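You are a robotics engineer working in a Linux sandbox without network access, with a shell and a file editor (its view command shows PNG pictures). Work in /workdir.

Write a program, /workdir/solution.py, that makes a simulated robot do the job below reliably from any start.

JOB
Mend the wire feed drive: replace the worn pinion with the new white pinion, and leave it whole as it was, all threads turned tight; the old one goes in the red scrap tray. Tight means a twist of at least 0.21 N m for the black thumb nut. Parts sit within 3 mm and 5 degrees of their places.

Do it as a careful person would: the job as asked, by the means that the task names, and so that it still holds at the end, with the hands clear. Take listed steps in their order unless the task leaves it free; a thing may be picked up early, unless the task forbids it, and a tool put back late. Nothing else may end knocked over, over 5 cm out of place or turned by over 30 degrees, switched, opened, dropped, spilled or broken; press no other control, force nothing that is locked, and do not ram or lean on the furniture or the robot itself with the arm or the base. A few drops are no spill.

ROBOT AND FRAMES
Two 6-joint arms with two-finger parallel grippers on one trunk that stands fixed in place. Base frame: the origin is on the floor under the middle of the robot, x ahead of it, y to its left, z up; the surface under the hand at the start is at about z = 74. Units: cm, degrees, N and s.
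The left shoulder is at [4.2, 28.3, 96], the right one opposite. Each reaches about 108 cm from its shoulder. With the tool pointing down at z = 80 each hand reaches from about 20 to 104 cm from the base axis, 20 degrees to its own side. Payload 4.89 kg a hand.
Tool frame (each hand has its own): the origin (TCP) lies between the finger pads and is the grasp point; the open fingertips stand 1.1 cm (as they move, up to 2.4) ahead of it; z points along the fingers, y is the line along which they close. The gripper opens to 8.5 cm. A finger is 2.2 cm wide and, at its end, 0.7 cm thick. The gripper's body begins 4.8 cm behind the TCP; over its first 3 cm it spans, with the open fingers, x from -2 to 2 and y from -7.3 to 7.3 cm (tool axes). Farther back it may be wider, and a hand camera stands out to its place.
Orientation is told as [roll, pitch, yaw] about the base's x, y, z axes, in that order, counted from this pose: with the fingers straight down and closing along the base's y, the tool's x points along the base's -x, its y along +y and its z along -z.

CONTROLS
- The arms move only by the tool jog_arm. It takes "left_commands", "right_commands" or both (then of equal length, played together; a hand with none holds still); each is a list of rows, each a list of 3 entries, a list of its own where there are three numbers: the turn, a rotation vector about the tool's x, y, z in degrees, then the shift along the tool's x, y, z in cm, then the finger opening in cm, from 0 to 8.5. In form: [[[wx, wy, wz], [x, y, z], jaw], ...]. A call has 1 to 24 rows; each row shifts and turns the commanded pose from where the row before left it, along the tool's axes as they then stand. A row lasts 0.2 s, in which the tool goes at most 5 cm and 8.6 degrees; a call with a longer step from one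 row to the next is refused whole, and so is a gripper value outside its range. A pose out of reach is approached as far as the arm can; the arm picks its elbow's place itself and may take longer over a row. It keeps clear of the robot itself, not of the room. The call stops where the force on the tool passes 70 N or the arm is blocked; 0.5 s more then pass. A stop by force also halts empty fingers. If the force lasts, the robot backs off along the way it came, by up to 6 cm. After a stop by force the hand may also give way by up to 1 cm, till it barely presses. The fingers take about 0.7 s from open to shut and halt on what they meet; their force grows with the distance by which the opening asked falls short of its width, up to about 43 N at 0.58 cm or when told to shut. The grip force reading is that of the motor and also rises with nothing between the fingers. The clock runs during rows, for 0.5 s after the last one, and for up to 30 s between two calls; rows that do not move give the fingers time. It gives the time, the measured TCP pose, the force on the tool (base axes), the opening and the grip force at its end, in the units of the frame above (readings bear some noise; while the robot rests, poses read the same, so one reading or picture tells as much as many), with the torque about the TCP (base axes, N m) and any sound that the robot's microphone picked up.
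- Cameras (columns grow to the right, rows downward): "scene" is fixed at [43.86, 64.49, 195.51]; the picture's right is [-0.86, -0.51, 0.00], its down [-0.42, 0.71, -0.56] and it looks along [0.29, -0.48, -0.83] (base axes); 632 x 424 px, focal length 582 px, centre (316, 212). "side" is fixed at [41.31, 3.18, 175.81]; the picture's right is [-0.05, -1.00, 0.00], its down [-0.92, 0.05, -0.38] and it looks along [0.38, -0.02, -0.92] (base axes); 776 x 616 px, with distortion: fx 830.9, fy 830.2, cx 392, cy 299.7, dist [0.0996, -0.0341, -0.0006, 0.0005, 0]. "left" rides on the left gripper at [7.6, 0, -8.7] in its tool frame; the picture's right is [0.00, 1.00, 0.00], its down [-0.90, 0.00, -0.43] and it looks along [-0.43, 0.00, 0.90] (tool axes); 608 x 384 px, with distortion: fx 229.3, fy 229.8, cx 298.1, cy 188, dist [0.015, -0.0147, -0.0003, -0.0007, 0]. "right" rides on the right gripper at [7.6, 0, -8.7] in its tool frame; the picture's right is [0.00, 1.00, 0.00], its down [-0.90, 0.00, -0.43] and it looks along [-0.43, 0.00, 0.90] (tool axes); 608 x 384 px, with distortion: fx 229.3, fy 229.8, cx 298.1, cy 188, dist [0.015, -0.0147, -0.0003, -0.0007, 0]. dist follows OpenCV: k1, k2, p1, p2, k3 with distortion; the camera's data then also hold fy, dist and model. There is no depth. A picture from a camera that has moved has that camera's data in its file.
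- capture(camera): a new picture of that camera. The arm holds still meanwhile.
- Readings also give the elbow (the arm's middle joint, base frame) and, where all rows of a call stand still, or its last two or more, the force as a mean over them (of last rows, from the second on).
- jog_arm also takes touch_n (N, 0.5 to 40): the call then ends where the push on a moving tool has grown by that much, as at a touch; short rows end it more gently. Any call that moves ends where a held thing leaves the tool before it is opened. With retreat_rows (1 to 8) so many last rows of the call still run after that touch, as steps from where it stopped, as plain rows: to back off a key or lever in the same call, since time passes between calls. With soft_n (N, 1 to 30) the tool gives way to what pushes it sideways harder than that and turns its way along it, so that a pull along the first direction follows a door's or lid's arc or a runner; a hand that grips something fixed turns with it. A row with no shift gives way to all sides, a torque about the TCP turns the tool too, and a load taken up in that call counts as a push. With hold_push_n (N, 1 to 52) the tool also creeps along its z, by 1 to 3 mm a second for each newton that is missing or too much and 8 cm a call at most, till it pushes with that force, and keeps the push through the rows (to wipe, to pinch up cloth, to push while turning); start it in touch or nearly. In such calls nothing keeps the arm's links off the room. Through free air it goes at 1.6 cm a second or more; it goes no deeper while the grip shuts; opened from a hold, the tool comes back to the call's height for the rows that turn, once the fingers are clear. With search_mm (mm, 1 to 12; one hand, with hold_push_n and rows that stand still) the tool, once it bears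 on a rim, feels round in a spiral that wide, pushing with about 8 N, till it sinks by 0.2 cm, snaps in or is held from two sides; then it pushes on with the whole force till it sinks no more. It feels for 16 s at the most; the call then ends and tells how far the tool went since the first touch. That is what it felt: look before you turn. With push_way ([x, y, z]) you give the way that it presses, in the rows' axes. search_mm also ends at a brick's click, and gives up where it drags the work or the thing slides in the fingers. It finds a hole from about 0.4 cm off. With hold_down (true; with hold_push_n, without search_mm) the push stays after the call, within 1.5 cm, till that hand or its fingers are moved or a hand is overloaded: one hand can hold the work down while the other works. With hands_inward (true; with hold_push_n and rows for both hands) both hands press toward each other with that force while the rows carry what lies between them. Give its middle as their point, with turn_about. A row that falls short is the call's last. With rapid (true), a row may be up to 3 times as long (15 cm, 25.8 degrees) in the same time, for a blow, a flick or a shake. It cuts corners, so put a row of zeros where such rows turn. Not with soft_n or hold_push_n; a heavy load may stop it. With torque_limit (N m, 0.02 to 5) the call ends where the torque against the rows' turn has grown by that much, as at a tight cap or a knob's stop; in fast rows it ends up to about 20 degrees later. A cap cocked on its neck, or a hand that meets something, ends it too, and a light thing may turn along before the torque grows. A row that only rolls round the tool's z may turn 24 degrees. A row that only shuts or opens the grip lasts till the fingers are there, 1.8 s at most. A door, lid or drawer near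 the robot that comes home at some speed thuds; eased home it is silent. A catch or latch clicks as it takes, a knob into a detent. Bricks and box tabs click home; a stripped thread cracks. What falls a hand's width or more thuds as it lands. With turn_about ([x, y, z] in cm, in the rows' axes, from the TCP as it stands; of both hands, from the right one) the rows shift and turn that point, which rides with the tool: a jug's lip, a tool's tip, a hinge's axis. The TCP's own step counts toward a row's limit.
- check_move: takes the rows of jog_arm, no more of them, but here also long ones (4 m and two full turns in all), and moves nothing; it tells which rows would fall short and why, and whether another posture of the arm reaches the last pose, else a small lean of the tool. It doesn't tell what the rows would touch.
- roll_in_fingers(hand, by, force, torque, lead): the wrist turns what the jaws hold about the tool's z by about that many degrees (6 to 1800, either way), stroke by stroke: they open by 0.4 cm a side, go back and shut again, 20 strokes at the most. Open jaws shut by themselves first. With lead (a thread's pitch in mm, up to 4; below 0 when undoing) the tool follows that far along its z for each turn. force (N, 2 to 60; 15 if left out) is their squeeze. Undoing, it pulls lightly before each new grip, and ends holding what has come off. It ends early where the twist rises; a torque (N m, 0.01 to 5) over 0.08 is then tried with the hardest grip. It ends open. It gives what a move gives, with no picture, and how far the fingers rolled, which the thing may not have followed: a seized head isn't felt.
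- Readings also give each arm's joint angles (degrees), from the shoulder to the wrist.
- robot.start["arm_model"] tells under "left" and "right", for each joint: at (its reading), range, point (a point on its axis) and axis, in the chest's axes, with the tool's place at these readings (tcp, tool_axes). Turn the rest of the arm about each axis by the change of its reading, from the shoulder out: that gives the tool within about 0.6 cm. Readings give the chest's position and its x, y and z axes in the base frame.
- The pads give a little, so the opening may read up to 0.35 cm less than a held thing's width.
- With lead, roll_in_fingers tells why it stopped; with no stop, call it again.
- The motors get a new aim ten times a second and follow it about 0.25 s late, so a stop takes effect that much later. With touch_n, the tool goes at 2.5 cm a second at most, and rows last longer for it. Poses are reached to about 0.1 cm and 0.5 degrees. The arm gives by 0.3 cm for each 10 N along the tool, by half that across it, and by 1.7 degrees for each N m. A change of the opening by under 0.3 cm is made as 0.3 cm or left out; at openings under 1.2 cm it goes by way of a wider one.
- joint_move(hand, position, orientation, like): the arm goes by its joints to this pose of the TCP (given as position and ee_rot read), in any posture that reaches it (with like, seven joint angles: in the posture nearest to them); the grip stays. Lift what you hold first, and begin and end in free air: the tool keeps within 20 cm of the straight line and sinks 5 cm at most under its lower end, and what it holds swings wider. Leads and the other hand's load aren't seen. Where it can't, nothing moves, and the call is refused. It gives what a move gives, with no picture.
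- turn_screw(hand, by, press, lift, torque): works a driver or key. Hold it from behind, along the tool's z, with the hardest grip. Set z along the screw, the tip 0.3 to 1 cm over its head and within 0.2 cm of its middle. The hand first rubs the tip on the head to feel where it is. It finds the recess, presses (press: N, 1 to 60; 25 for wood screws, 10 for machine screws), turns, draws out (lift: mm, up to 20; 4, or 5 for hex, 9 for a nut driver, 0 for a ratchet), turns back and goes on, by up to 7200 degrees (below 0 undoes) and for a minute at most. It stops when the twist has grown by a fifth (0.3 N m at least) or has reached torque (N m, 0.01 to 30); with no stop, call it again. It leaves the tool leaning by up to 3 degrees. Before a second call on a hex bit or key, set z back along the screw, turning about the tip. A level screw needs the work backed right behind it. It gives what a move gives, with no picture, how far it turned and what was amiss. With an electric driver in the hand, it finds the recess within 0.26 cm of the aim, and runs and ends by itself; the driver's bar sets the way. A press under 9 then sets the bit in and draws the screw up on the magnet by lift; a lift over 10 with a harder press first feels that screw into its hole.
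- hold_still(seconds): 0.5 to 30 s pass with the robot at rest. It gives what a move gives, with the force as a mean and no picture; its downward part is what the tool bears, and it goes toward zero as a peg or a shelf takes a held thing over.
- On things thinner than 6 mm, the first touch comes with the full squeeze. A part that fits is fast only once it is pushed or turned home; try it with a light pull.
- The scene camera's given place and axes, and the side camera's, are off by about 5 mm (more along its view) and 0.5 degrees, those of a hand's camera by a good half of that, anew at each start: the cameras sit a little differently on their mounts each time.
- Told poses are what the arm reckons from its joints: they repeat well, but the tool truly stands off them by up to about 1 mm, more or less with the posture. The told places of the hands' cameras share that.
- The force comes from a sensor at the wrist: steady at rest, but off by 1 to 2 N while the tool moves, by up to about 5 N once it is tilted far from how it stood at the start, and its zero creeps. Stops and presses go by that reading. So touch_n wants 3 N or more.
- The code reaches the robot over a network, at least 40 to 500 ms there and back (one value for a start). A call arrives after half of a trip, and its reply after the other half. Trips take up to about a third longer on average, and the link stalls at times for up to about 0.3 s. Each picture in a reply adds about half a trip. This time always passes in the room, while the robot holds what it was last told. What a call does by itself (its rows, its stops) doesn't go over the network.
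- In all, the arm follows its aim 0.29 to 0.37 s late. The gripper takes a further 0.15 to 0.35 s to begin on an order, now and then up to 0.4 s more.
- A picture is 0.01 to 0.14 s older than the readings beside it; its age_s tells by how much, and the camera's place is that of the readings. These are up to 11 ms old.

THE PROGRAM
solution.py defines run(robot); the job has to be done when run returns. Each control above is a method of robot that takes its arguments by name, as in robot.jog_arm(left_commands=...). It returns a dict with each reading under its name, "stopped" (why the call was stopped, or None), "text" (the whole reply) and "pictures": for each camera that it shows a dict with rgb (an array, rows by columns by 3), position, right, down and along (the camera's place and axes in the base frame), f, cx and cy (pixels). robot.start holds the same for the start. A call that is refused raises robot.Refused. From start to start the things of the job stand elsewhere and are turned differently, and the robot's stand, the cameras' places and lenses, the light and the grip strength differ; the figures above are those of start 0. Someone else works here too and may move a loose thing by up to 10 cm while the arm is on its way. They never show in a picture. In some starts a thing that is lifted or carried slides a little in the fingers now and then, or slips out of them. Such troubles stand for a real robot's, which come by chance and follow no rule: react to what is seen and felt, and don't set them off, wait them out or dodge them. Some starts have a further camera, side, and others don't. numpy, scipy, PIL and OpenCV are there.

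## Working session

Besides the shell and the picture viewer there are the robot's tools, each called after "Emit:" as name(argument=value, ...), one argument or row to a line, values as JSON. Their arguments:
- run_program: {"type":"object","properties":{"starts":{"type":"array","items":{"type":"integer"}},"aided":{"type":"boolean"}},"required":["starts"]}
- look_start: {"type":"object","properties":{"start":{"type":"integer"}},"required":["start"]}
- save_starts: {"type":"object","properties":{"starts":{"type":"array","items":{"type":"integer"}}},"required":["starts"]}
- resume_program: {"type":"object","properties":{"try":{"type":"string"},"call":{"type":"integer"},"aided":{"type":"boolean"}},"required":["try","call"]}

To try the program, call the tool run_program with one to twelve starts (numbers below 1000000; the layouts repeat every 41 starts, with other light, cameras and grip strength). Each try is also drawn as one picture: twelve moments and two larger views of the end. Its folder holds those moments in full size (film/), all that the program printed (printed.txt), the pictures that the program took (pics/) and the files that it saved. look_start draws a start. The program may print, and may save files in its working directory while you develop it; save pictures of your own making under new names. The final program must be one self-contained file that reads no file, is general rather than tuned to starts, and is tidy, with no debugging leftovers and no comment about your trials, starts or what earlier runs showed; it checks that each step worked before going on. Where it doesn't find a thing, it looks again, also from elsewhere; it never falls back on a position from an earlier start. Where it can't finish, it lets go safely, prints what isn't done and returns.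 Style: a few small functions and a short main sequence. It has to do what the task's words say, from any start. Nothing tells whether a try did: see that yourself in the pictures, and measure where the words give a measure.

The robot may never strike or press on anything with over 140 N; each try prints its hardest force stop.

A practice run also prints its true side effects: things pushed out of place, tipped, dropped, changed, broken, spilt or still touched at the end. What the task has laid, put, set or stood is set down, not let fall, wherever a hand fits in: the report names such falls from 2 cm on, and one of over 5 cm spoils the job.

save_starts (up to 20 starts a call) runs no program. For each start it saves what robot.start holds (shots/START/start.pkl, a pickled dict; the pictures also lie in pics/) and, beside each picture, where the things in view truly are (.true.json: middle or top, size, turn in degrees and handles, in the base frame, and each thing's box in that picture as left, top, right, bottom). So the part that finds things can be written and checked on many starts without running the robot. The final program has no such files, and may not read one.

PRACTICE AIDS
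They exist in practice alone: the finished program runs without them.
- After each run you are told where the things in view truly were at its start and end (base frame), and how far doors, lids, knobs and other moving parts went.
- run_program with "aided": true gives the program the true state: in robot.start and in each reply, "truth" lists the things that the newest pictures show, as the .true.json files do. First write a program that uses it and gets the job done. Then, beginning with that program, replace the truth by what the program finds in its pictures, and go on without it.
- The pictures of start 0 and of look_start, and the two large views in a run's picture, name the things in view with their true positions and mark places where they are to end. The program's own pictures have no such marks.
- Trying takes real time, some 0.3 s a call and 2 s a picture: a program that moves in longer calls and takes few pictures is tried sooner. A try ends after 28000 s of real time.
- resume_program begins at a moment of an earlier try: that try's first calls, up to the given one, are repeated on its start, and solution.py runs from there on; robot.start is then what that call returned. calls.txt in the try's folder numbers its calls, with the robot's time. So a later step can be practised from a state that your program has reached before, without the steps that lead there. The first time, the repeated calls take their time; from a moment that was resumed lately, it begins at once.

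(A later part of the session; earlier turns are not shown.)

View /workdir/v/a.png

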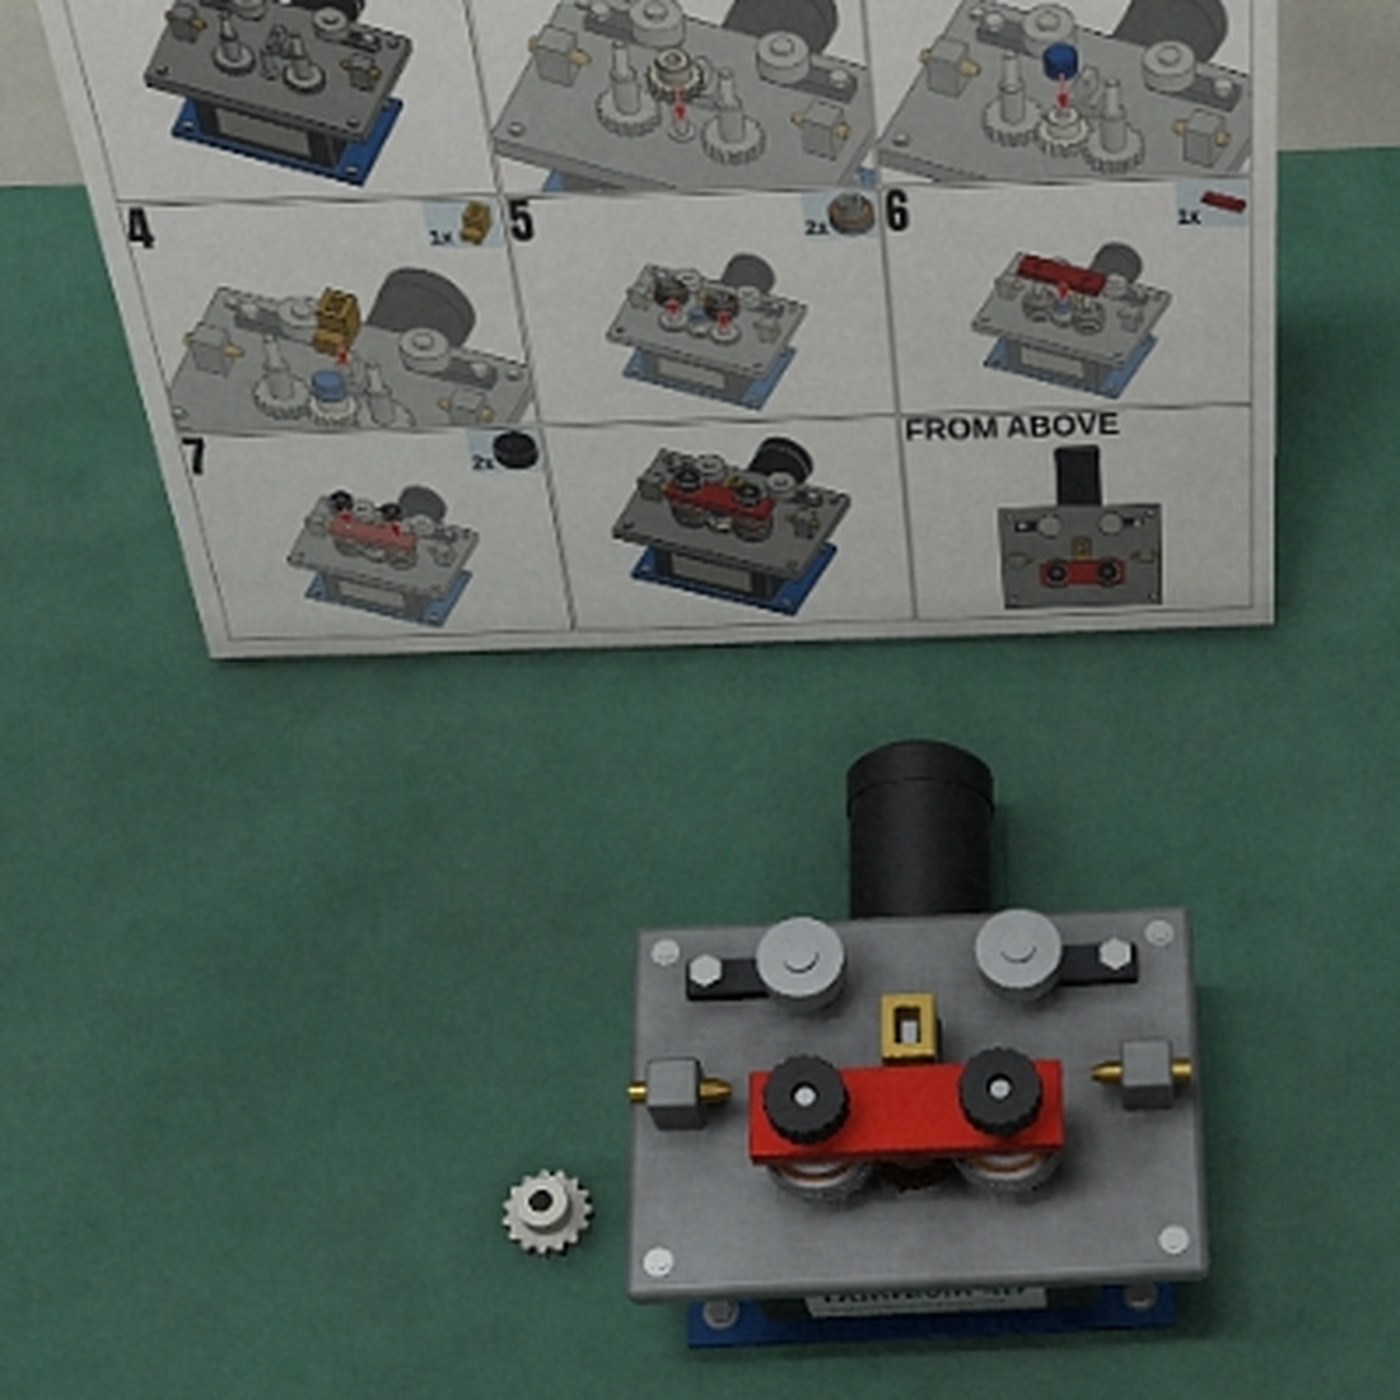

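View /workdir/v/b.png

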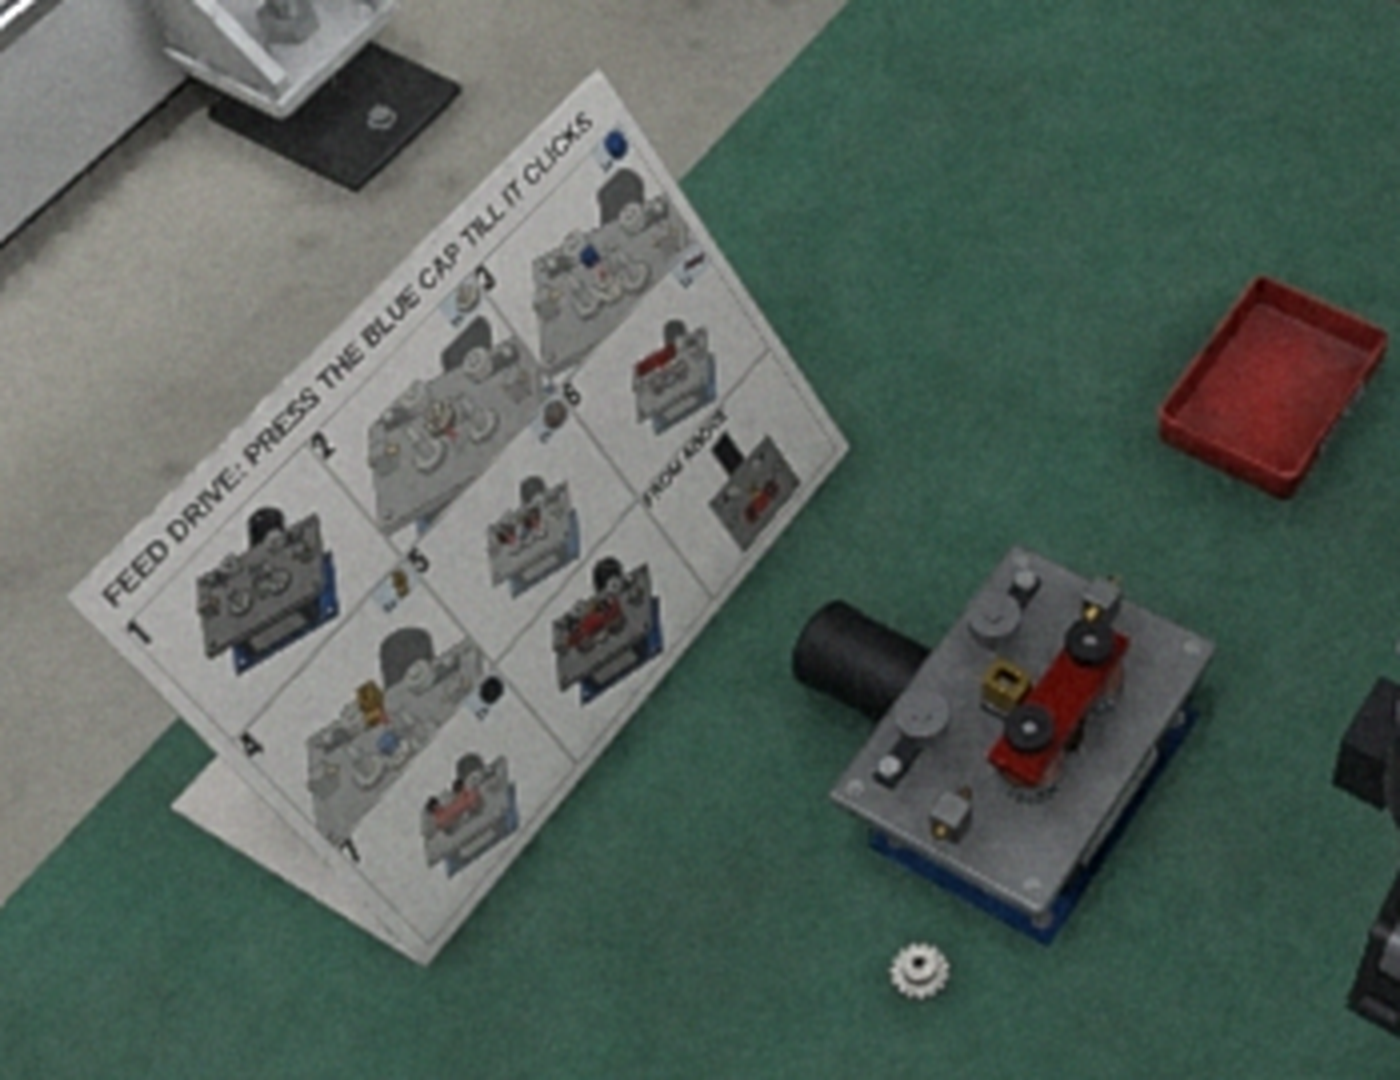

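```bash
cd /workdir; python3 -c "
from PIL import Image, ImageDraw
import pickle
for cam in ['side','scene']:
  for part in range(2):
    M=Image.new('RGB',(5*390,4*310))
    for i in range(20):
        s=part*20+i
        d=pickle.load(open(f'shots/{s}/start.pkl','rb'))
        im=Image.fromarray(d['pictures'][cam]['rgb']); im.thumbnail((388,308)); ImageDraw.Draw(im).text((3,3),str(s),fill=(255,255,0))
        M.paste(im,((i%5)*390,(i//5)*310))
    M.save(f'v/{cam}{part}.png')
for s in range(40):
    d=pickle.load(open(f'shots/{s}/start.pkl','rb'))
    print(s,[(k,v['position'].tolist(),v['rgb'].shape[:2],v['f']) for k,v in d['pictures'].items() if k!='right'])
"; cat shots/4/pics/000_side.true.json;  cat shots/2/pics/000_s*.true.json
```

```text
0 [('scene', [43.86, 64.49, 195.51], (424, 632), 582.5), ('left', [43.69, 22.68, 118.63], (384, 608), 229.3), ('side', [41.31, 3.18, 175.81], (616, 776), 830.9)]
1 [('scene', [42.4, -69.73, 155.84], (424, 632), 548.4), ('left', [46.75, 13.34, 114.43], (384, 608), 229.3), ('side', [49.31, -11.27, 180.99], (616, 776), 830.9)]
2 [('scene', [43.65, 102.97, 170.57], (424, 632), 582.5), ('left', [43.01, 24.02, 118.09], (384, 608), 229.3), ('side', [52.32, -2.54, 181.33], (616, 776), 752.6)]
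3 [('scene', [67.83, 65.45, 152.24], (424, 632), 535.7), ('left', [51.57, 31.71, 122.32], (384, 608), 229.3), ('side', [59.02, 5.43, 181.49], (616, 776), 594.2)]
4 [('scene', [144.71, -5.67, 140.41], (424, 632), 582.5), ('left', [51.76, 28.42, 119.95], (384, 608), 229.3), ('side', [53.73, 1.27, 179.89], (616, 776), 719.4)]
5 [('scene', [127.14, 7.57, 150.12], (424, 632), 492.3), ('left', [45.52, 17.62, 124.41], (384, 608), 229.3), ('side', [35.3, -1.14, 171.91], (616, 776), 663.0)]
6 [('scene', [134.41, -5.08, 187.87], (424, 632), 582.5), ('left', [44.18, 21.49, 121.5], (384, 608), 229.3), ('side', [40.59, 4.7, 172.16], (616, 776), 825.0)]
7 [('scene', [138.73, 9.06, 149.63], (424, 632), 516.7), ('left', [48.11, 27.78, 118.71], (384, 608), 229.3), ('side', [58.26, -9.95, 177.45], (616, 776), 815.4)]
8 [('scene', [48.72, 79.43, 141.73], (424, 632), 512.7), ('left', [45.65, 26.14, 120.66], (384, 608), 229.3), ('side', [37.04, 14.84, 183.41], (616, 776), 602.5)]
9 [('scene', [37.87, -71.33, 147.86], (424, 632), 555.6), ('left', [46.45, 14.91, 114.51], (384, 608), 229.3), ('side', [32.0, 6.04, 210.65], (616, 776), 830.9)]
10 [('scene', [50.84, 54.91, 166.54], (424, 632), 472.5), ('left', [41.24, 34.09, 124.0], (384, 608), 229.3), ('side', [31.92, 13.0, 211.81], (616, 776), 830.9)]
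11 [('scene', [48.86, 39.87, 159.17], (424, 632), 582.5), ('left', [45.55, 17.59, 123.4], (384, 608), 229.3), ('side', [30.3, 5.9, 205.3], (616, 776), 830.9)]
12 [('scene', [111.69, -31.6, 163.12], (424, 632), 437.9), ('left', [47.03, 22.85, 123.99], (384, 608), 229.3), ('side', [53.16, -18.02, 177.0], (616, 776), 828.5)]
13 [('scene', [63.86, 48.73, 153.34], (424, 632), 547.9), ('left', [45.88, 16.69, 117.33], (384, 608), 229.3), ('side', [37.79, 19.42, 204.25], (616, 776), 830.9)]
14 [('scene', [132.54, 28.83, 192.43], (424, 632), 582.5), ('left', [53.43, 27.55, 122.86], (384, 608), 229.3), ('side', [45.17, 14.54, 173.94], (616, 776), 678.3)]
15 [('scene', [46.25, 54.24, 156.99], (424, 632), 582.5), ('left', [45.01, 19.13, 124.25], (384, 608), 229.3), ('side', [62.82, -9.1, 179.28], (616, 776), 726.7)]
16 [('scene', [38.08, -67.75, 145.99], (424, 632), 578.9), ('left', [45.36, 18.01, 116.06], (384, 608), 229.3), ('side', [47.02, -5.99, 182.96], (616, 776), 745.1)]
17 [('scene', [113.51, 36.06, 157.52], (424, 632), 446.4), ('left', [44.34, 32.03, 117.55], (384, 608), 229.3), ('side', [43.43, 10.29, 180.29], (616, 776), 751.8)]
18 [('scene', [31.8, 89.12, 170.81], (424, 632), 582.5), ('left', [53.2, 29.37, 121.13], (384, 608), 229.3), ('side', [51.58, 14.94, 177.74], (616, 776), 752.4)]
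19 [('scene', [54.53, 78.41, 144.47], (424, 632), 582.5), ('left', [45.97, 28.45, 119.57], (384, 608), 229.3), ('side', [47.84, -5.83, 177.63], (616, 776), 691.1)]
20 [('scene', [130.32, 44.44, 190.03], (424, 632), 582.5), ('left', [48.59, 24.24, 118.31], (384, 608), 229.3), ('side', [41.58, -3.85, 177.91], (616, 776), 717.0)]
21 [('scene', [24.57, 88.8, 223.26], (424, 632), 582.5), ('left', [40.91, 36.46, 114.44], (384, 608), 229.3), ('side', [44.4, 22.67, 173.53], (616, 776), 711.7)]
22 [('scene', [21.49, 70.39, 136.79], (424, 632), 582.5), ('left', [55.64, 42.41, 123.13], (384, 608), 229.3), ('side', [45.14, 13.7, 180.26], (616, 776), 689.8)]
23 [('scene', [72.04, -55.54, 163.59], (424, 632), 434.5), ('left', [59.69, 29.26, 116.32], (384, 608), 229.3), ('side', [47.0, -7.9, 210.58], (616, 776), 830.9)]
24 [('scene', [49.24, 36.17, 162.26], (424, 632), 582.5), ('left', [45.18, 19.13, 118.76], (384, 608), 229.3), ('side', [53.61, -32.03, 175.03], (616, 776), 830.9)]
25 [('scene', [39.37, 61.09, 150.66], (424, 632), 582.5), ('left', [44.14, 21.33, 117.61], (384, 608), 229.3), ('side', [53.62, 4.38, 178.61], (616, 776), 830.9)]
26 [('scene', [120.12, 24.77, 157.5], (424, 632), 501.8), ('left', [49.97, 32.45, 123.93], (384, 608), 229.3), ('side', [15.21, -68.53, 113.25], (616, 776), 754.9)]
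27 [('scene', [57.14, 47.16, 156.44], (424, 632), 502.4), ('left', [47.89, 24.13, 114.63], (384, 608), 229.3), ('side', [81.98, -17.71, 178.84], (616, 776), 580.7)]
28 [('scene', [138.66, 13.13, 158.09], (424, 632), 501.0), ('left', [61.15, 36.88, 116.42], (384, 608), 229.3), ('side', [56.81, 27.31, 174.63], (616, 776), 788.6)]
29 [('scene', [55.73, -51.2, 157.69], (424, 632), 526.8), ('left', [53.23, 34.59, 113.44], (384, 608), 229.3), ('side', [38.97, 29.79, 206.15], (616, 776), 830.9)]
30 [('scene', [124.05, 13.15, 159.25], (424, 632), 464.0), ('left', [44.54, 37.15, 124.36], (384, 608), 229.3), ('side', [42.0, 8.42, 177.37], (616, 776), 603.3)]
31 [('scene', [43.63, 71.74, 136.71], (424, 632), 553.2), ('left', [44.93, 34.11, 115.36], (384, 608), 229.3), ('side', [37.54, 19.36, 209.52], (616, 776), 830.9)]
32 [('scene', [127.35, 6.04, 159.48], (424, 632), 473.6), ('left', [45.12, 19.07, 124.24], (384, 608), 229.3), ('side', [11.77, 89.43, 205.42], (616, 776), 830.9)]
33 [('scene', [49.22, 85.94, 136.82], (424, 632), 582.5), ('left', [41.28, 39.07, 114.55], (384, 608), 229.3), ('side', [36.86, 19.39, 211.39], (616, 776), 830.9)]
34 [('scene', [19.81, 85.03, 153.54], (424, 632), 582.5), ('left', [44.9, 19.18, 123.21], (384, 608), 229.3), ('side', [37.08, -6.97, 172.03], (616, 776), 796.5)]
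35 [('scene', [53.75, -45.0, 156.6], (424, 632), 519.0), ('left', [42.23, 25.45, 122.75], (384, 608), 229.3), ('side', [47.75, 16.22, 172.75], (616, 776), 830.9)]
36 [('scene', [44.9, 78.09, 180.31], (424, 632), 582.5), ('left', [43.52, 22.94, 119.05], (384, 608), 229.3), ('side', [49.65, -11.2, 173.95], (616, 776), 775.5)]
37 [('scene', [41.76, 65.42, 136.52], (424, 632), 581.3), ('left', [54.12, 29.45, 123.09], (384, 608), 229.3), ('side', [52.7, 11.01, 178.25], (616, 776), 644.4)]
38 [('scene', [129.71, -51.89, 190.05], (424, 632), 582.5), ('left', [53.58, 32.73, 121.73], (384, 608), 229.3), ('side', [50.06, -0.25, 183.74], (616, 776), 711.3)]
39 [('scene', [16.1, 82.92, 217.54], (424, 632), 582.5), ('left', [42.86, 24.15, 120.4], (384, 608), 229.3), ('side', [56.19, 6.57, 180.22], (616, 776), 761.9)]
{"time_s": 0.0, "things": [{"name": "white pinion", "centre": [72.5, 22.4, 74.9], "size": [3.0, 3.0, 1.9], "yaw": -108.0, "tilt": 0, "foot_top_z": [74.0, 75.9], "box": [197, 332, 220, 354]}, {"name": "brass wire guide", "centre": [74.8, 0.0, 83.1], "size": [1.8, 3.5, 2.3], "yaw": -90.0, "tilt": 0, "foot_top_z": [82.0, 84.3], "box": [331, 245, 350, 269]}, {"name": "red bearing bar", "centre": [72.0, 0.0, 84.9], "size": [10.4, 3.0, 1.0], "yaw": -90.0, "tilt": 0, "foot_top_z": [84.4, 85.4], "box": [308, 252, 389, 302]}, {"name": "steel feed roller", "centre": [72.0, 3.2, 83.1], "size": [4.0, 3.8, 2.4], "yaw": -90.0, "tilt": 0, "foot_top_z": [81.9, 84.3], "box": [320, 292, 343, 304]}, {"name": "steel feed roller", "centre": [72.0, -3.2, 83.1], "size": [4.0, 3.8, 2.4], "yaw": -90.0, "tilt": 0, "foot_top_z": [81.9, 84.3], "box": [363, 274, 386, 287]}, {"name": "blue pinion cap", "centre": [72.0, 0.0, 83.6], "size": [1.9, 1.9, 1.2], "yaw": -90.0, "tilt": 0, "foot_top_z": [83.0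, 84.2]}, {"name": "black thumb nut", "centre": [72.0, 3.2, 86.2], "size": [2.8, 2.7, 1.6], "yaw": -90.0, "tilt": 0, "foot_top_z": [85.4, 87.0], "box": [315, 273, 336, 295]}, {"name": "black thumb nut", "centre": [72.0, -3.2, 86.2], "size": [2.8, 2.7, 1.6], "yaw": -90.0, "tilt": 0, "foot_top_z": [85.4, 87.0], "box": [360, 255, 381, 277]}, {"name": "worn pinion", "centre": [72.0, 0.0, 82.0], "size": [3.0, 3.0, 1.9], "yaw": -90.0, "tilt": 0, "foot_top_z": [81.1, 83.0], "box": [345, 285, 360, 293]}, {"name": "scrap", "top": [75.0, -32.0, 74.4], "size": [13.4, 9.4], "yaw": -90.0}, {"name": "red scrap tray", "centre": [75.0, -32.0, 75.5], "size": [14.0, 10.0, 3.0], "yaw": -90.0, "tilt": 0, "foot_top_z": [74.0, 77.0], "box": [489, 141, 604, 238]}]}{"time_s": 0.0, "things": [{"name": "white pinion", "centre": [85.5, 28.5, 74.9], "size": [3.0, 3.0, 1.9], "yaw": 126.0, "tilt": 0, "foot_top_z": [74.0, 75.9], "box": [280, 306, 295, 321]}, {"name": "brass wire guide", "centre": [84.9, 15.0, 83.1], "size": [1.8, 3.5, 2.3], "yaw": -90.0, "tilt": 0, "foot_top_z": [82.0, 84.3], "box": [309, 239, 322, 253]}, {"name": "red bearing bar", "centre": [82.0, 15.0, 84.9], "size": [10.4, 3.0, 1.0], "yaw": -90.0, "tilt": 0, "foot_top_z": [84.4, 85.4], "box": [313, 231, 345, 264]}, {"name": "steel feed roller", "centre": [82.0, 18.2, 83.1], "size": [4.0, 3.8, 2.4], "yaw": -90.0, "tilt": 0, "foot_top_z": [81.9, 84.3], "box": [314, 257, 332, 271]}, {"name": "steel feed roller", "centre": [82.0, 11.8, 83.1], "size": [4.0, 3.8, 2.4], "yaw": -90.0, "tilt": 0, "foot_top_z": [81.9, 84.3], "box": [334, 239, 344, 253]}, {"name": "black thumb nut", "centre": [82.0, 18.2, 86.2], "size": [2.8, 2.7, 1.6], "yaw": -90.0, "tilt": 0, "foot_top_z": [85.4, 87.0], "box": [317, 243, 330, 256]}, {"name": "black thumb nut",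 "centre": [82.0, 11.8, 86.2], "size": [2.8, 2.7, 1.6], "yaw": -90.0, "tilt": 0, "foot_top_z": [85.4, 87.0], "box": [329, 226, 342, 238]}, {"name": "worn pinion", "centre": [82.0, 15.0, 82.0], "size": [3.0, 3.0, 1.9], "yaw": -90.0, "tilt": 0, "foot_top_z": [81.1, 83.0]}, {"name": "scrap", "top": [85.0, -17.0, 74.4], "size": [13.4, 9.4], "yaw": -90.0}]}{"time_s": 0.0, "things": [{"name": "white pinion", "centre": [85.5, 28.5, 74.9], "size": [3.0, 3.0, 1.9], "yaw": 126.0, "tilt": 0, "foot_top_z": [74.0, 75.9], "box": [265, 263, 286, 285]}, {"name": "brass wire guide", "centre": [84.9, 15.0, 83.1], "size": [1.8, 3.5, 2.3], "yaw": -90.0, "tilt": 0, "foot_top_z": [82.0, 84.3], "box": [346, 270, 365, 293]}, {"name": "red bearing bar", "centre": [82.0, 15.0, 84.9], "size": [10.4, 3.0, 1.0], "yaw": -90.0, "tilt": 0, "foot_top_z": [84.4, 85.4], "box": [306, 278, 385, 323]}, {"name": "steel feed roller", "centre": [82.0, 18.2, 83.1], "size": [4.0, 3.8, 2.4], "yaw": -90.0, "tilt": 0, "foot_top_z": [81.9, 84.3], "box": [311, 301, 335, 314]}, {"name": "steel feed roller", "centre": [82.0, 11.8, 83.1], "size": [4.0, 3.8, 2.4], "yaw": -90.0, "tilt": 0, "foot_top_z": [81.9, 84.3], "box": [354, 312, 383, 328]}, {"name": "black thumb nut", "centre": [82.0, 18.2, 86.2], "size": [2.8, 2.7, 1.6], "yaw": -90.0, "tilt": 0, "foot_top_z": [85.4, 87.0], "box": [312, 278, 334, 301]}, {"name": "black thumb nut", "centre": [82.0, 11.8, 86.2], "size": [2.8, 2.7, 1.6], "yaw": -90.0, "tilt": 0, "foot_top_z": [85.4, 87.0], "box": [357, 293, 378, 316]}, {"name": "worn pinion", "centre": [82.0, 15.0, 82.0], "size": [3.0, 3.0, 1.9], "yaw": -90.0, "tilt": 0, "foot_top_z": [81.1, 83.0], "box": [336, 310, 354, 319]}, {"name": "scrap", "top": [85.0, -17.0, 74.4], "size": [13.4, 9.4], "yaw": -90.0}]}
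```

View /workdir/v/side0.png

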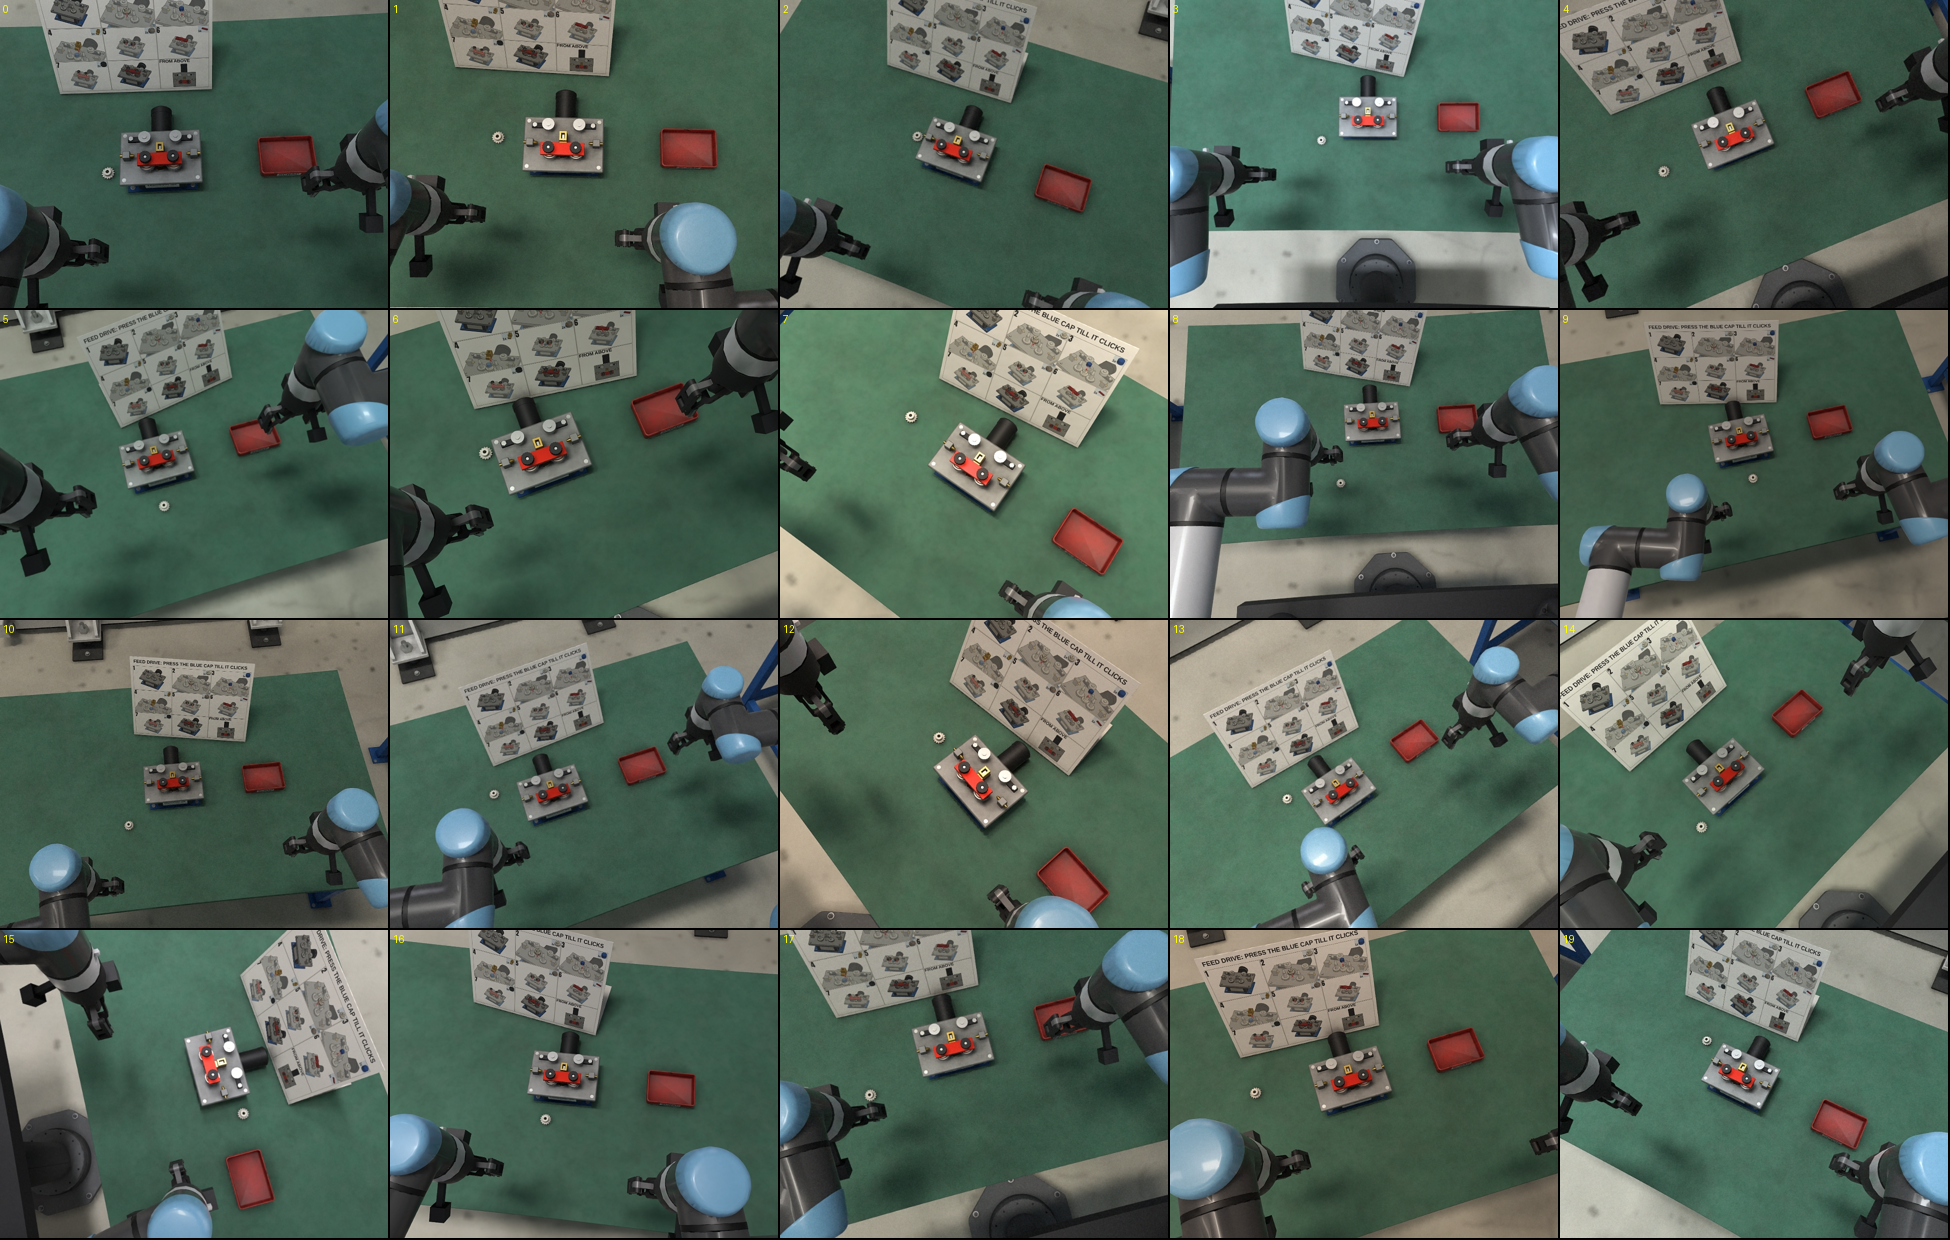

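View /workdir/v/scene0.png

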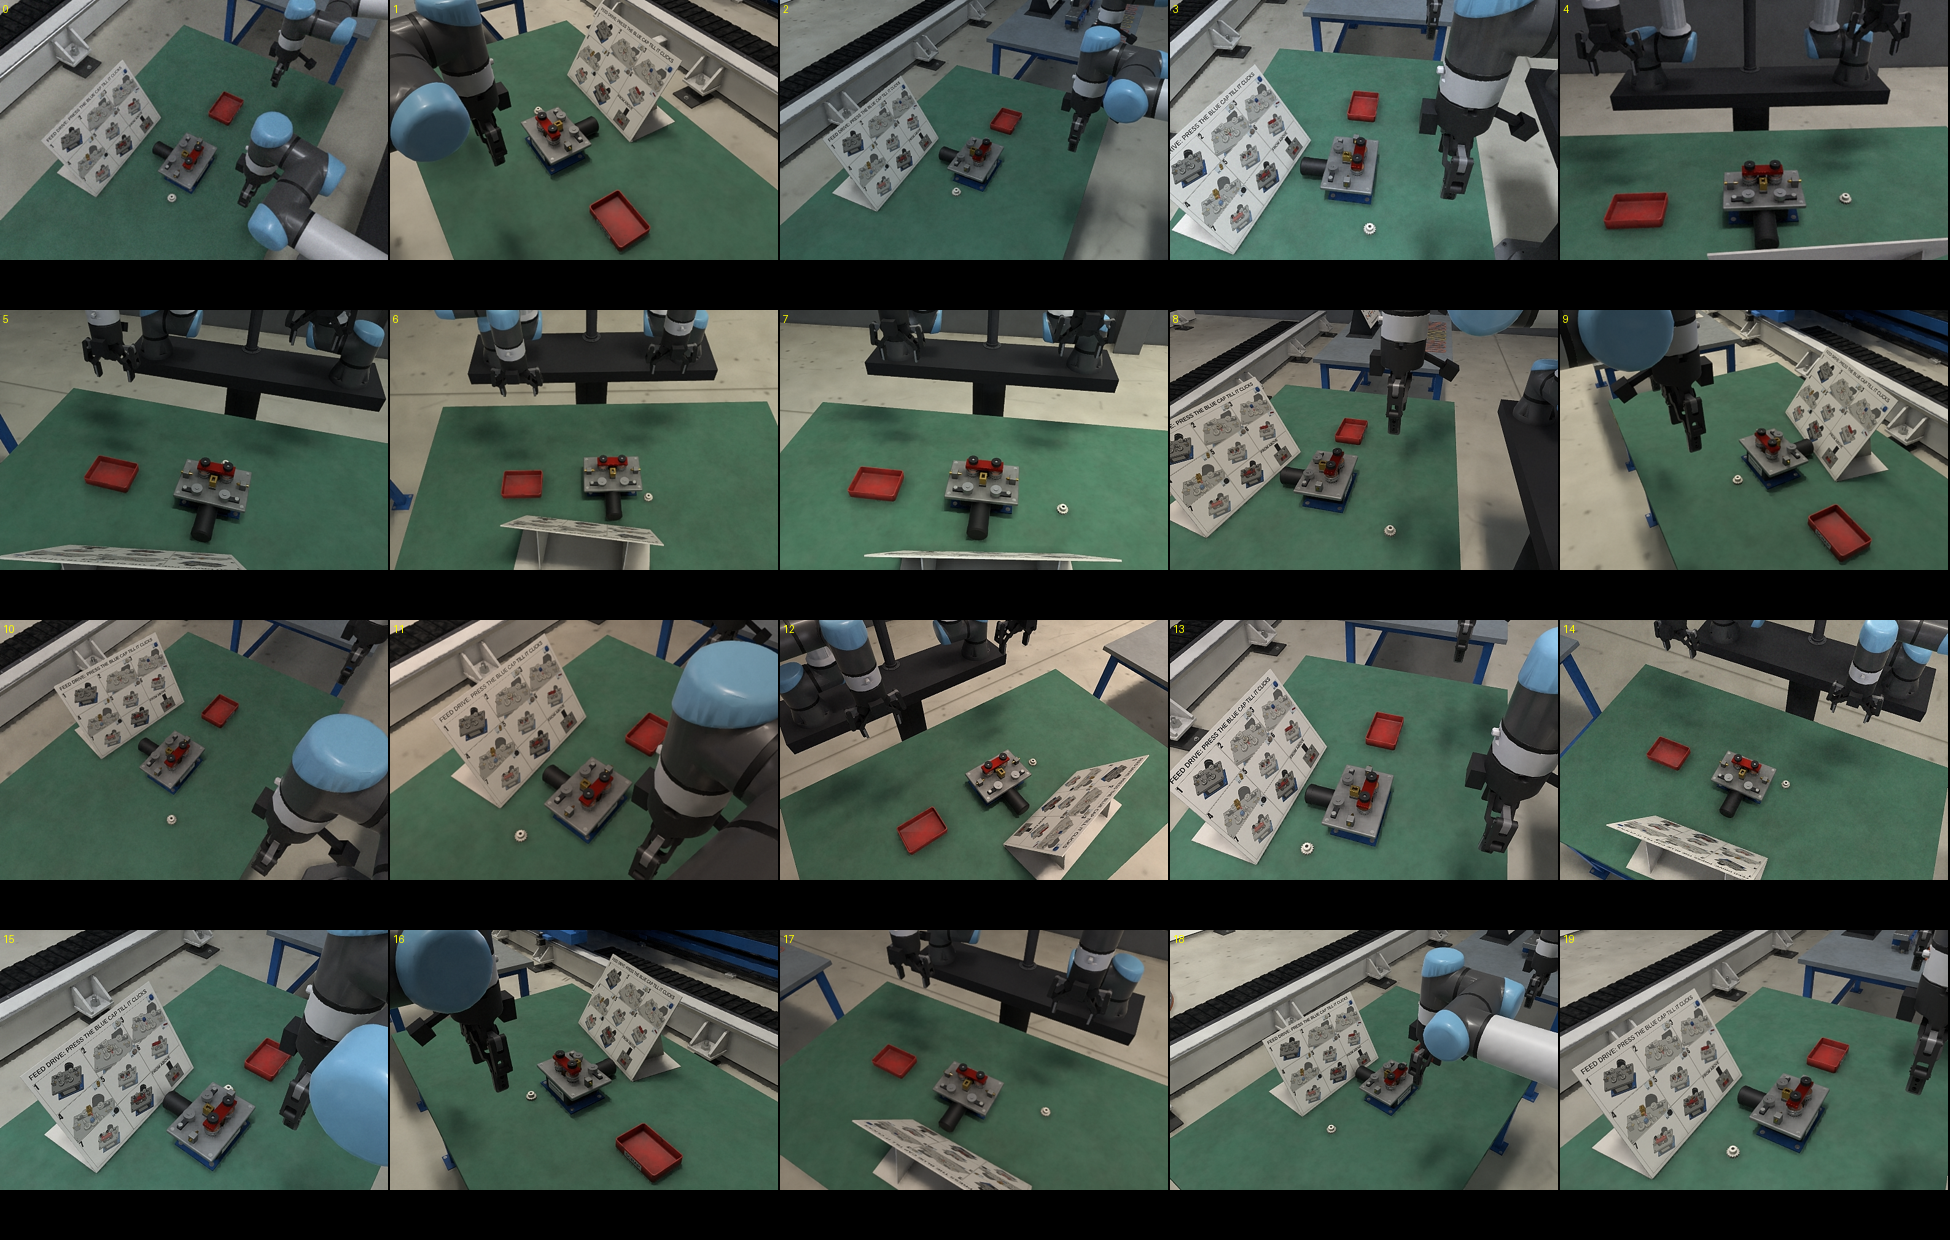

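```bash
mkdir -p /workdir/dev; cd /workdir; cat > dev/base.py <<'EOF'
import numpy as np, cv2, pickle, time
from scipy.spatial.transform import Rotation as Rot
R0 = np.diag([-1.0, 1.0, -1.0])
def ori(yaw=0, pitch=0, roll=0):
    return Rot.from_euler('xyz', [roll, pitch, yaw], degrees=True).as_matrix() @ R0
class Arm:
    def __init__(s, robot, side):
        s.robot, s.side = robot, side
        s.take(robot.start); s.jaw = s.width
        s.log = []
    def take(s, r):
        s.r = r
        s.p = np.array(r[s.side+'_position'], float)
        e = r[s.side+'_ee_rot']; s.R = ori(e[2], e[1], e[0])
        s.width = r[s.side+'_grip_width']; s.force = np.array(r[s.side+'_force']); s.torque=np.array(r[s.side+'_wrist_torque'])
        return r
    def say(s, tag=''):
        r=s.r
        print(tag, 't', r['time'], 'p', s.p, 'rot', r[s.side+'_ee_rot'], 'F', s.force, 'T', s.torque, 'w', s.width, 'g', r[s.side+'_grasp_force'], 'stop', r['stopped'], flush=True)
    def jog(s, rows, **kw):
        return s.take(s.robot.jog_arm(**{s.side+'_commands': rows}, **kw))
    def rows(s, p, R=None, jaw=None, step=4.0, turn=8.0):
        R = s.R if R is None else R
        if jaw is not None: s.jaw = jaw
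        d = np.array(p, float) - s.p
        w = Rot.from_matrix(s.R.T @ R).as_rotvec(degrees=True)
        n = int(max(1, np.ceil(np.linalg.norm(d)/step), np.ceil(np.linalg.norm(w)/turn)))
        out = []; Rk = s.R
        for k in range(n):
            out.append([(w/n).tolist(), (Rk.T @ d/n).tolist(), float(min(8.5,s.jaw))])
            Rk = Rk @ Rot.from_rotvec(w/n, degrees=True).as_matrix()
        return out
    def move(s, p, R=None, jaw=None, step=4.0, turn=8.0, **kw):
        rows = s.rows(p, R, jaw, step, turn)
        for i in range(0, len(rows), 24):
            r = s.jog(rows[i:i+24], **kw)
            if r['stopped']: break
        return r
    def grip(s, jaw):
        s.jaw = jaw
        return s.jog([[[0,0,0],[0,0,0],jaw]])
    def snap(s, name, cam=None):
        r = s.robot.capture(camera=cam or s.side)
        s.take(r)
        pic = dict(r['pictures'][cam or s.side]); pic['p']=s.p; pic['R']=s.R; pic['width']=s.width; pic['truth']=r.get('truth'); pic['joints']=r[s.side+'_joint angles']
        pickle.dump(pic, open(name+'.pkl','wb'))
        return pic
def things(r, name):
    return [t for t in r['truth'] if t['name']==name] if isinstance(r['truth'], list) else [t for t in r['truth']['things'] if t['name']==name]
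EOF
cat > dev/e1.py <<'EOF'
def run(robot):
    print(type(robot.start['truth']), str(robot.start['truth'])[:300])
    print([m for m in dir(robot) if not m.startswith('_')])
    a = Arm(robot, 'left')
    c = np.array([77.,10,0])
    r = a.move(c+[0,0,100], ori()); print(r['text']); print(r.keys(), r['pictures'].keys())
    a.snap('a00')
    i=1
    for (dx,dy,z,yaw,pitch) in [(0,0,92,0,0),(0,0,92,45,0),(0,0,92,90,0),(0,0,92,135,0),(0,0,92,0,0),(0,0,92,-45,0),(0,0,92,-90,0),(0,0,92,-135,0),(0,0,92,0,0),(7,0,92,0,0),(3,0,90,0,0),(-8,0,86,0,0),(-9,0,84,0,-30),(-9,0,84,0,-45)]:
        if z<88: a.move(c+[dx,dy,a.p[2]], a.R)
        a.move(c+[dx,dy,z], ori(yaw,pitch)); a.say(str(i)); a.snap('a%02d'%i); i+=1
    a.move([a.p[0],a.p[1],100], ori())
    for y in (12,22,32):
      for z in (92,102):
        a.move([90,y,z+6], ori(0,-25)); a.say(str(i)); a.snap('a%02d'%i); i+=1
EOF
cat dev/base.py dev/e1.py > solution.py
```

```text
(no output)
```

Emit:
run_program(
  starts=[0],
  aided=true,
)

```text
start 0: the program crashed; ended at 3 s after 2 calls; force stops 0; side effects: none; picture: runs/003_start0/film.png
truly, at the start (base frame, cm): white pinion middle [77.7, 23.9, 74.9], turned 141.0 degrees; brass wire guide middle [79.9, 10.0, 83.1], turned -90.0 degrees; red bearing bar middle [77.0, 10.0, 84.9], turned -90.0 degrees; steel feed roller middle [77.0, 13.2, 83.1], turned -90.0 degrees; steel feed roller middle [77.0, 6.8, 83.1], turned -90.0 degrees; black thumb nut middle [77.0, 13.2, 86.2], turned -90.0 degrees; black thumb nut middle [77.0, 6.8, 86.2], turned -90.0 degrees; worn pinion middle [77.0, 10.0, 82.0], turned -90.0 degrees; scrap top [80.0, -22.0, 74.4], turned -90.0 degrees; red scrap tray middle [80.0, -22.0, 75.5], turned -90.0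 degrees
truly, at the end (base frame, cm): white pinion middle [77.7, 23.9, 74.9], turned 141.0 degrees; brass wire guide middle [79.9, 10.0, 83.1], turned -90.0 degrees; red bearing bar middle [77.0, 10.0, 84.9], turned -90.0 degrees; steel feed roller middle [77.0, 13.2, 83.1], turned -90.0 degrees; steel feed roller middle [77.0, 6.8, 83.1], turned -90.0 degrees; black thumb nut middle [77.0, 13.2, 86.2], turned -90.0 degrees; black thumb nut middle [77.0, 6.8, 86.2], turned -90.0 degrees; worn pinion middle [77.0, 10.0, 82.0], turned -90.0 degrees; scrap top [80.0, -22.0, 74.4], turned -90.0 degrees; red scrap tray middle [80.0, -22.0, 75.5], turned -90.0 degrees; leaflet middle [111.1, 16.8, 87.3], turned -90.0 degrees
<class 'list'> [{'name': 'white pinion', 'centre': [77.7, 23.9, 74.9], 'size': [3.0, 3.0, 1.9], 'yaw': 141.0, 'tilt': 0, 'foot_top_z': [74.0, 75.9]}, {'name': 'brass wire guide', 'centre': [79.9, 10.0, 83.1], 'size': [1.8, 3.5, 2.3], 'yaw': -90.0, 'tilt': 0, 'foot_top_z': [82.0, 84.3]}, {'name': 'red bearing bar',
['Refused', 'start']
time: 2.4
left_position: [76.96, 9.93, 99.99]
left_ee_rot: [0.1, 0.1, -0.1]
left_force: [0.4, -0.3, 0.1]
left_wrist_torque: [0.01, 0.06, -0.01]
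left_grip_width: 8.51
left_grasp_force: 0.1
left_joint angles: [14.4, 40.8, 0.0, 55.1, 95.7, 90.1, 14.4]
left_elbow: [32.69, 34.41, 128.21]
right_position: [61.96, -22.95, 104.94]
right_ee_rot: [-0.1, 0.1, 0.1]
right_force: [-0.8, -0.3, 0.3]
right_wrist_torque: [0.02, -0.13, -0.01]
right_grip_width: 8.51
right_grasp_force: 0.1
right_joint angles: [5.7, 12.6, 0.0, 89.6, 102.2, 90.1, 5.7]
right_elbow: [15.21, -40.39, 137.49]
left joints allow a turn about the tool's z of: [190.0, -160.0]
chest position: [-0.0, 0.0, 96.01]
chest axes: [[1.0, -0.0001, 0.0], [0.0001, 1.0, 0.0001], [0.0, -0.0001, 1.0]]
dict_keys(['stopped', 'text', 'time', 'left_position', 'left_ee_rot', 'left_force', 'left_wrist_torque', 'left_grip_width', 'left_grasp_force', 'left_joint angles', 'left_elbow', 'right_position', 'right_ee_rot', 'right_force', 'right_wrist_torque', 'right_grip_width', 'right_grasp_force', 'right_joint angles', 'right_elbow', "left joints allow a turn about the tool's z of", 'chest position', 'chest axes', 'truth', 'pictures']) dict_keys([])
Traceback (most recent call last):
  File "solution.py", line 56, in run
    a.snap('a00')
    ~~~~~~^^^^^^^
  File "solution.py", line 44, in snap
    s.take(r)
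    ~~~~~~^^^
  File "solution.py", line 13, in take
    s.p = np.array(r[s.side+'_position'], float)
                   ~^^^^^^^^^^^^^^^^^^^^
KeyError: 'left_position'
```

```bash
cd /workdir; python3 - <<'EOF'
s=open('dev/base.py').read()
s=s.replace("        s.take(r)\n        pic = dict","        if name=='a00': print(r.keys(), r['text'])\n        pic = dict").replace("pic['joints']=r[s.side+'_joint angles']","pic['joints']=s.r[s.side+'_joint angles']")
open('dev/base.py','w').write(s)
EOF
cat dev/base.py dev/e1.py > solution.py; ls -R runs
```

```text
runs:
003_start0

runs/003_start0:
calls.txt
film
film.png
pics
printed.txt
solution.py

runs/003_start0/film:
00_0s.png
01_0s.png
02_0s.png
03_0s.png
04_0s.png
05_0s.png
06_3s.png
07_3s.png
08_3s.png
09_3s.png
10_3s.png
11_3s.png

runs/003_start0/pics:
000_left.json
000_left.png
000_right.json
000_right.png
000_scene.json
000_scene.png
000_side.json
000_side.png
002_left.json
002_left.png
```

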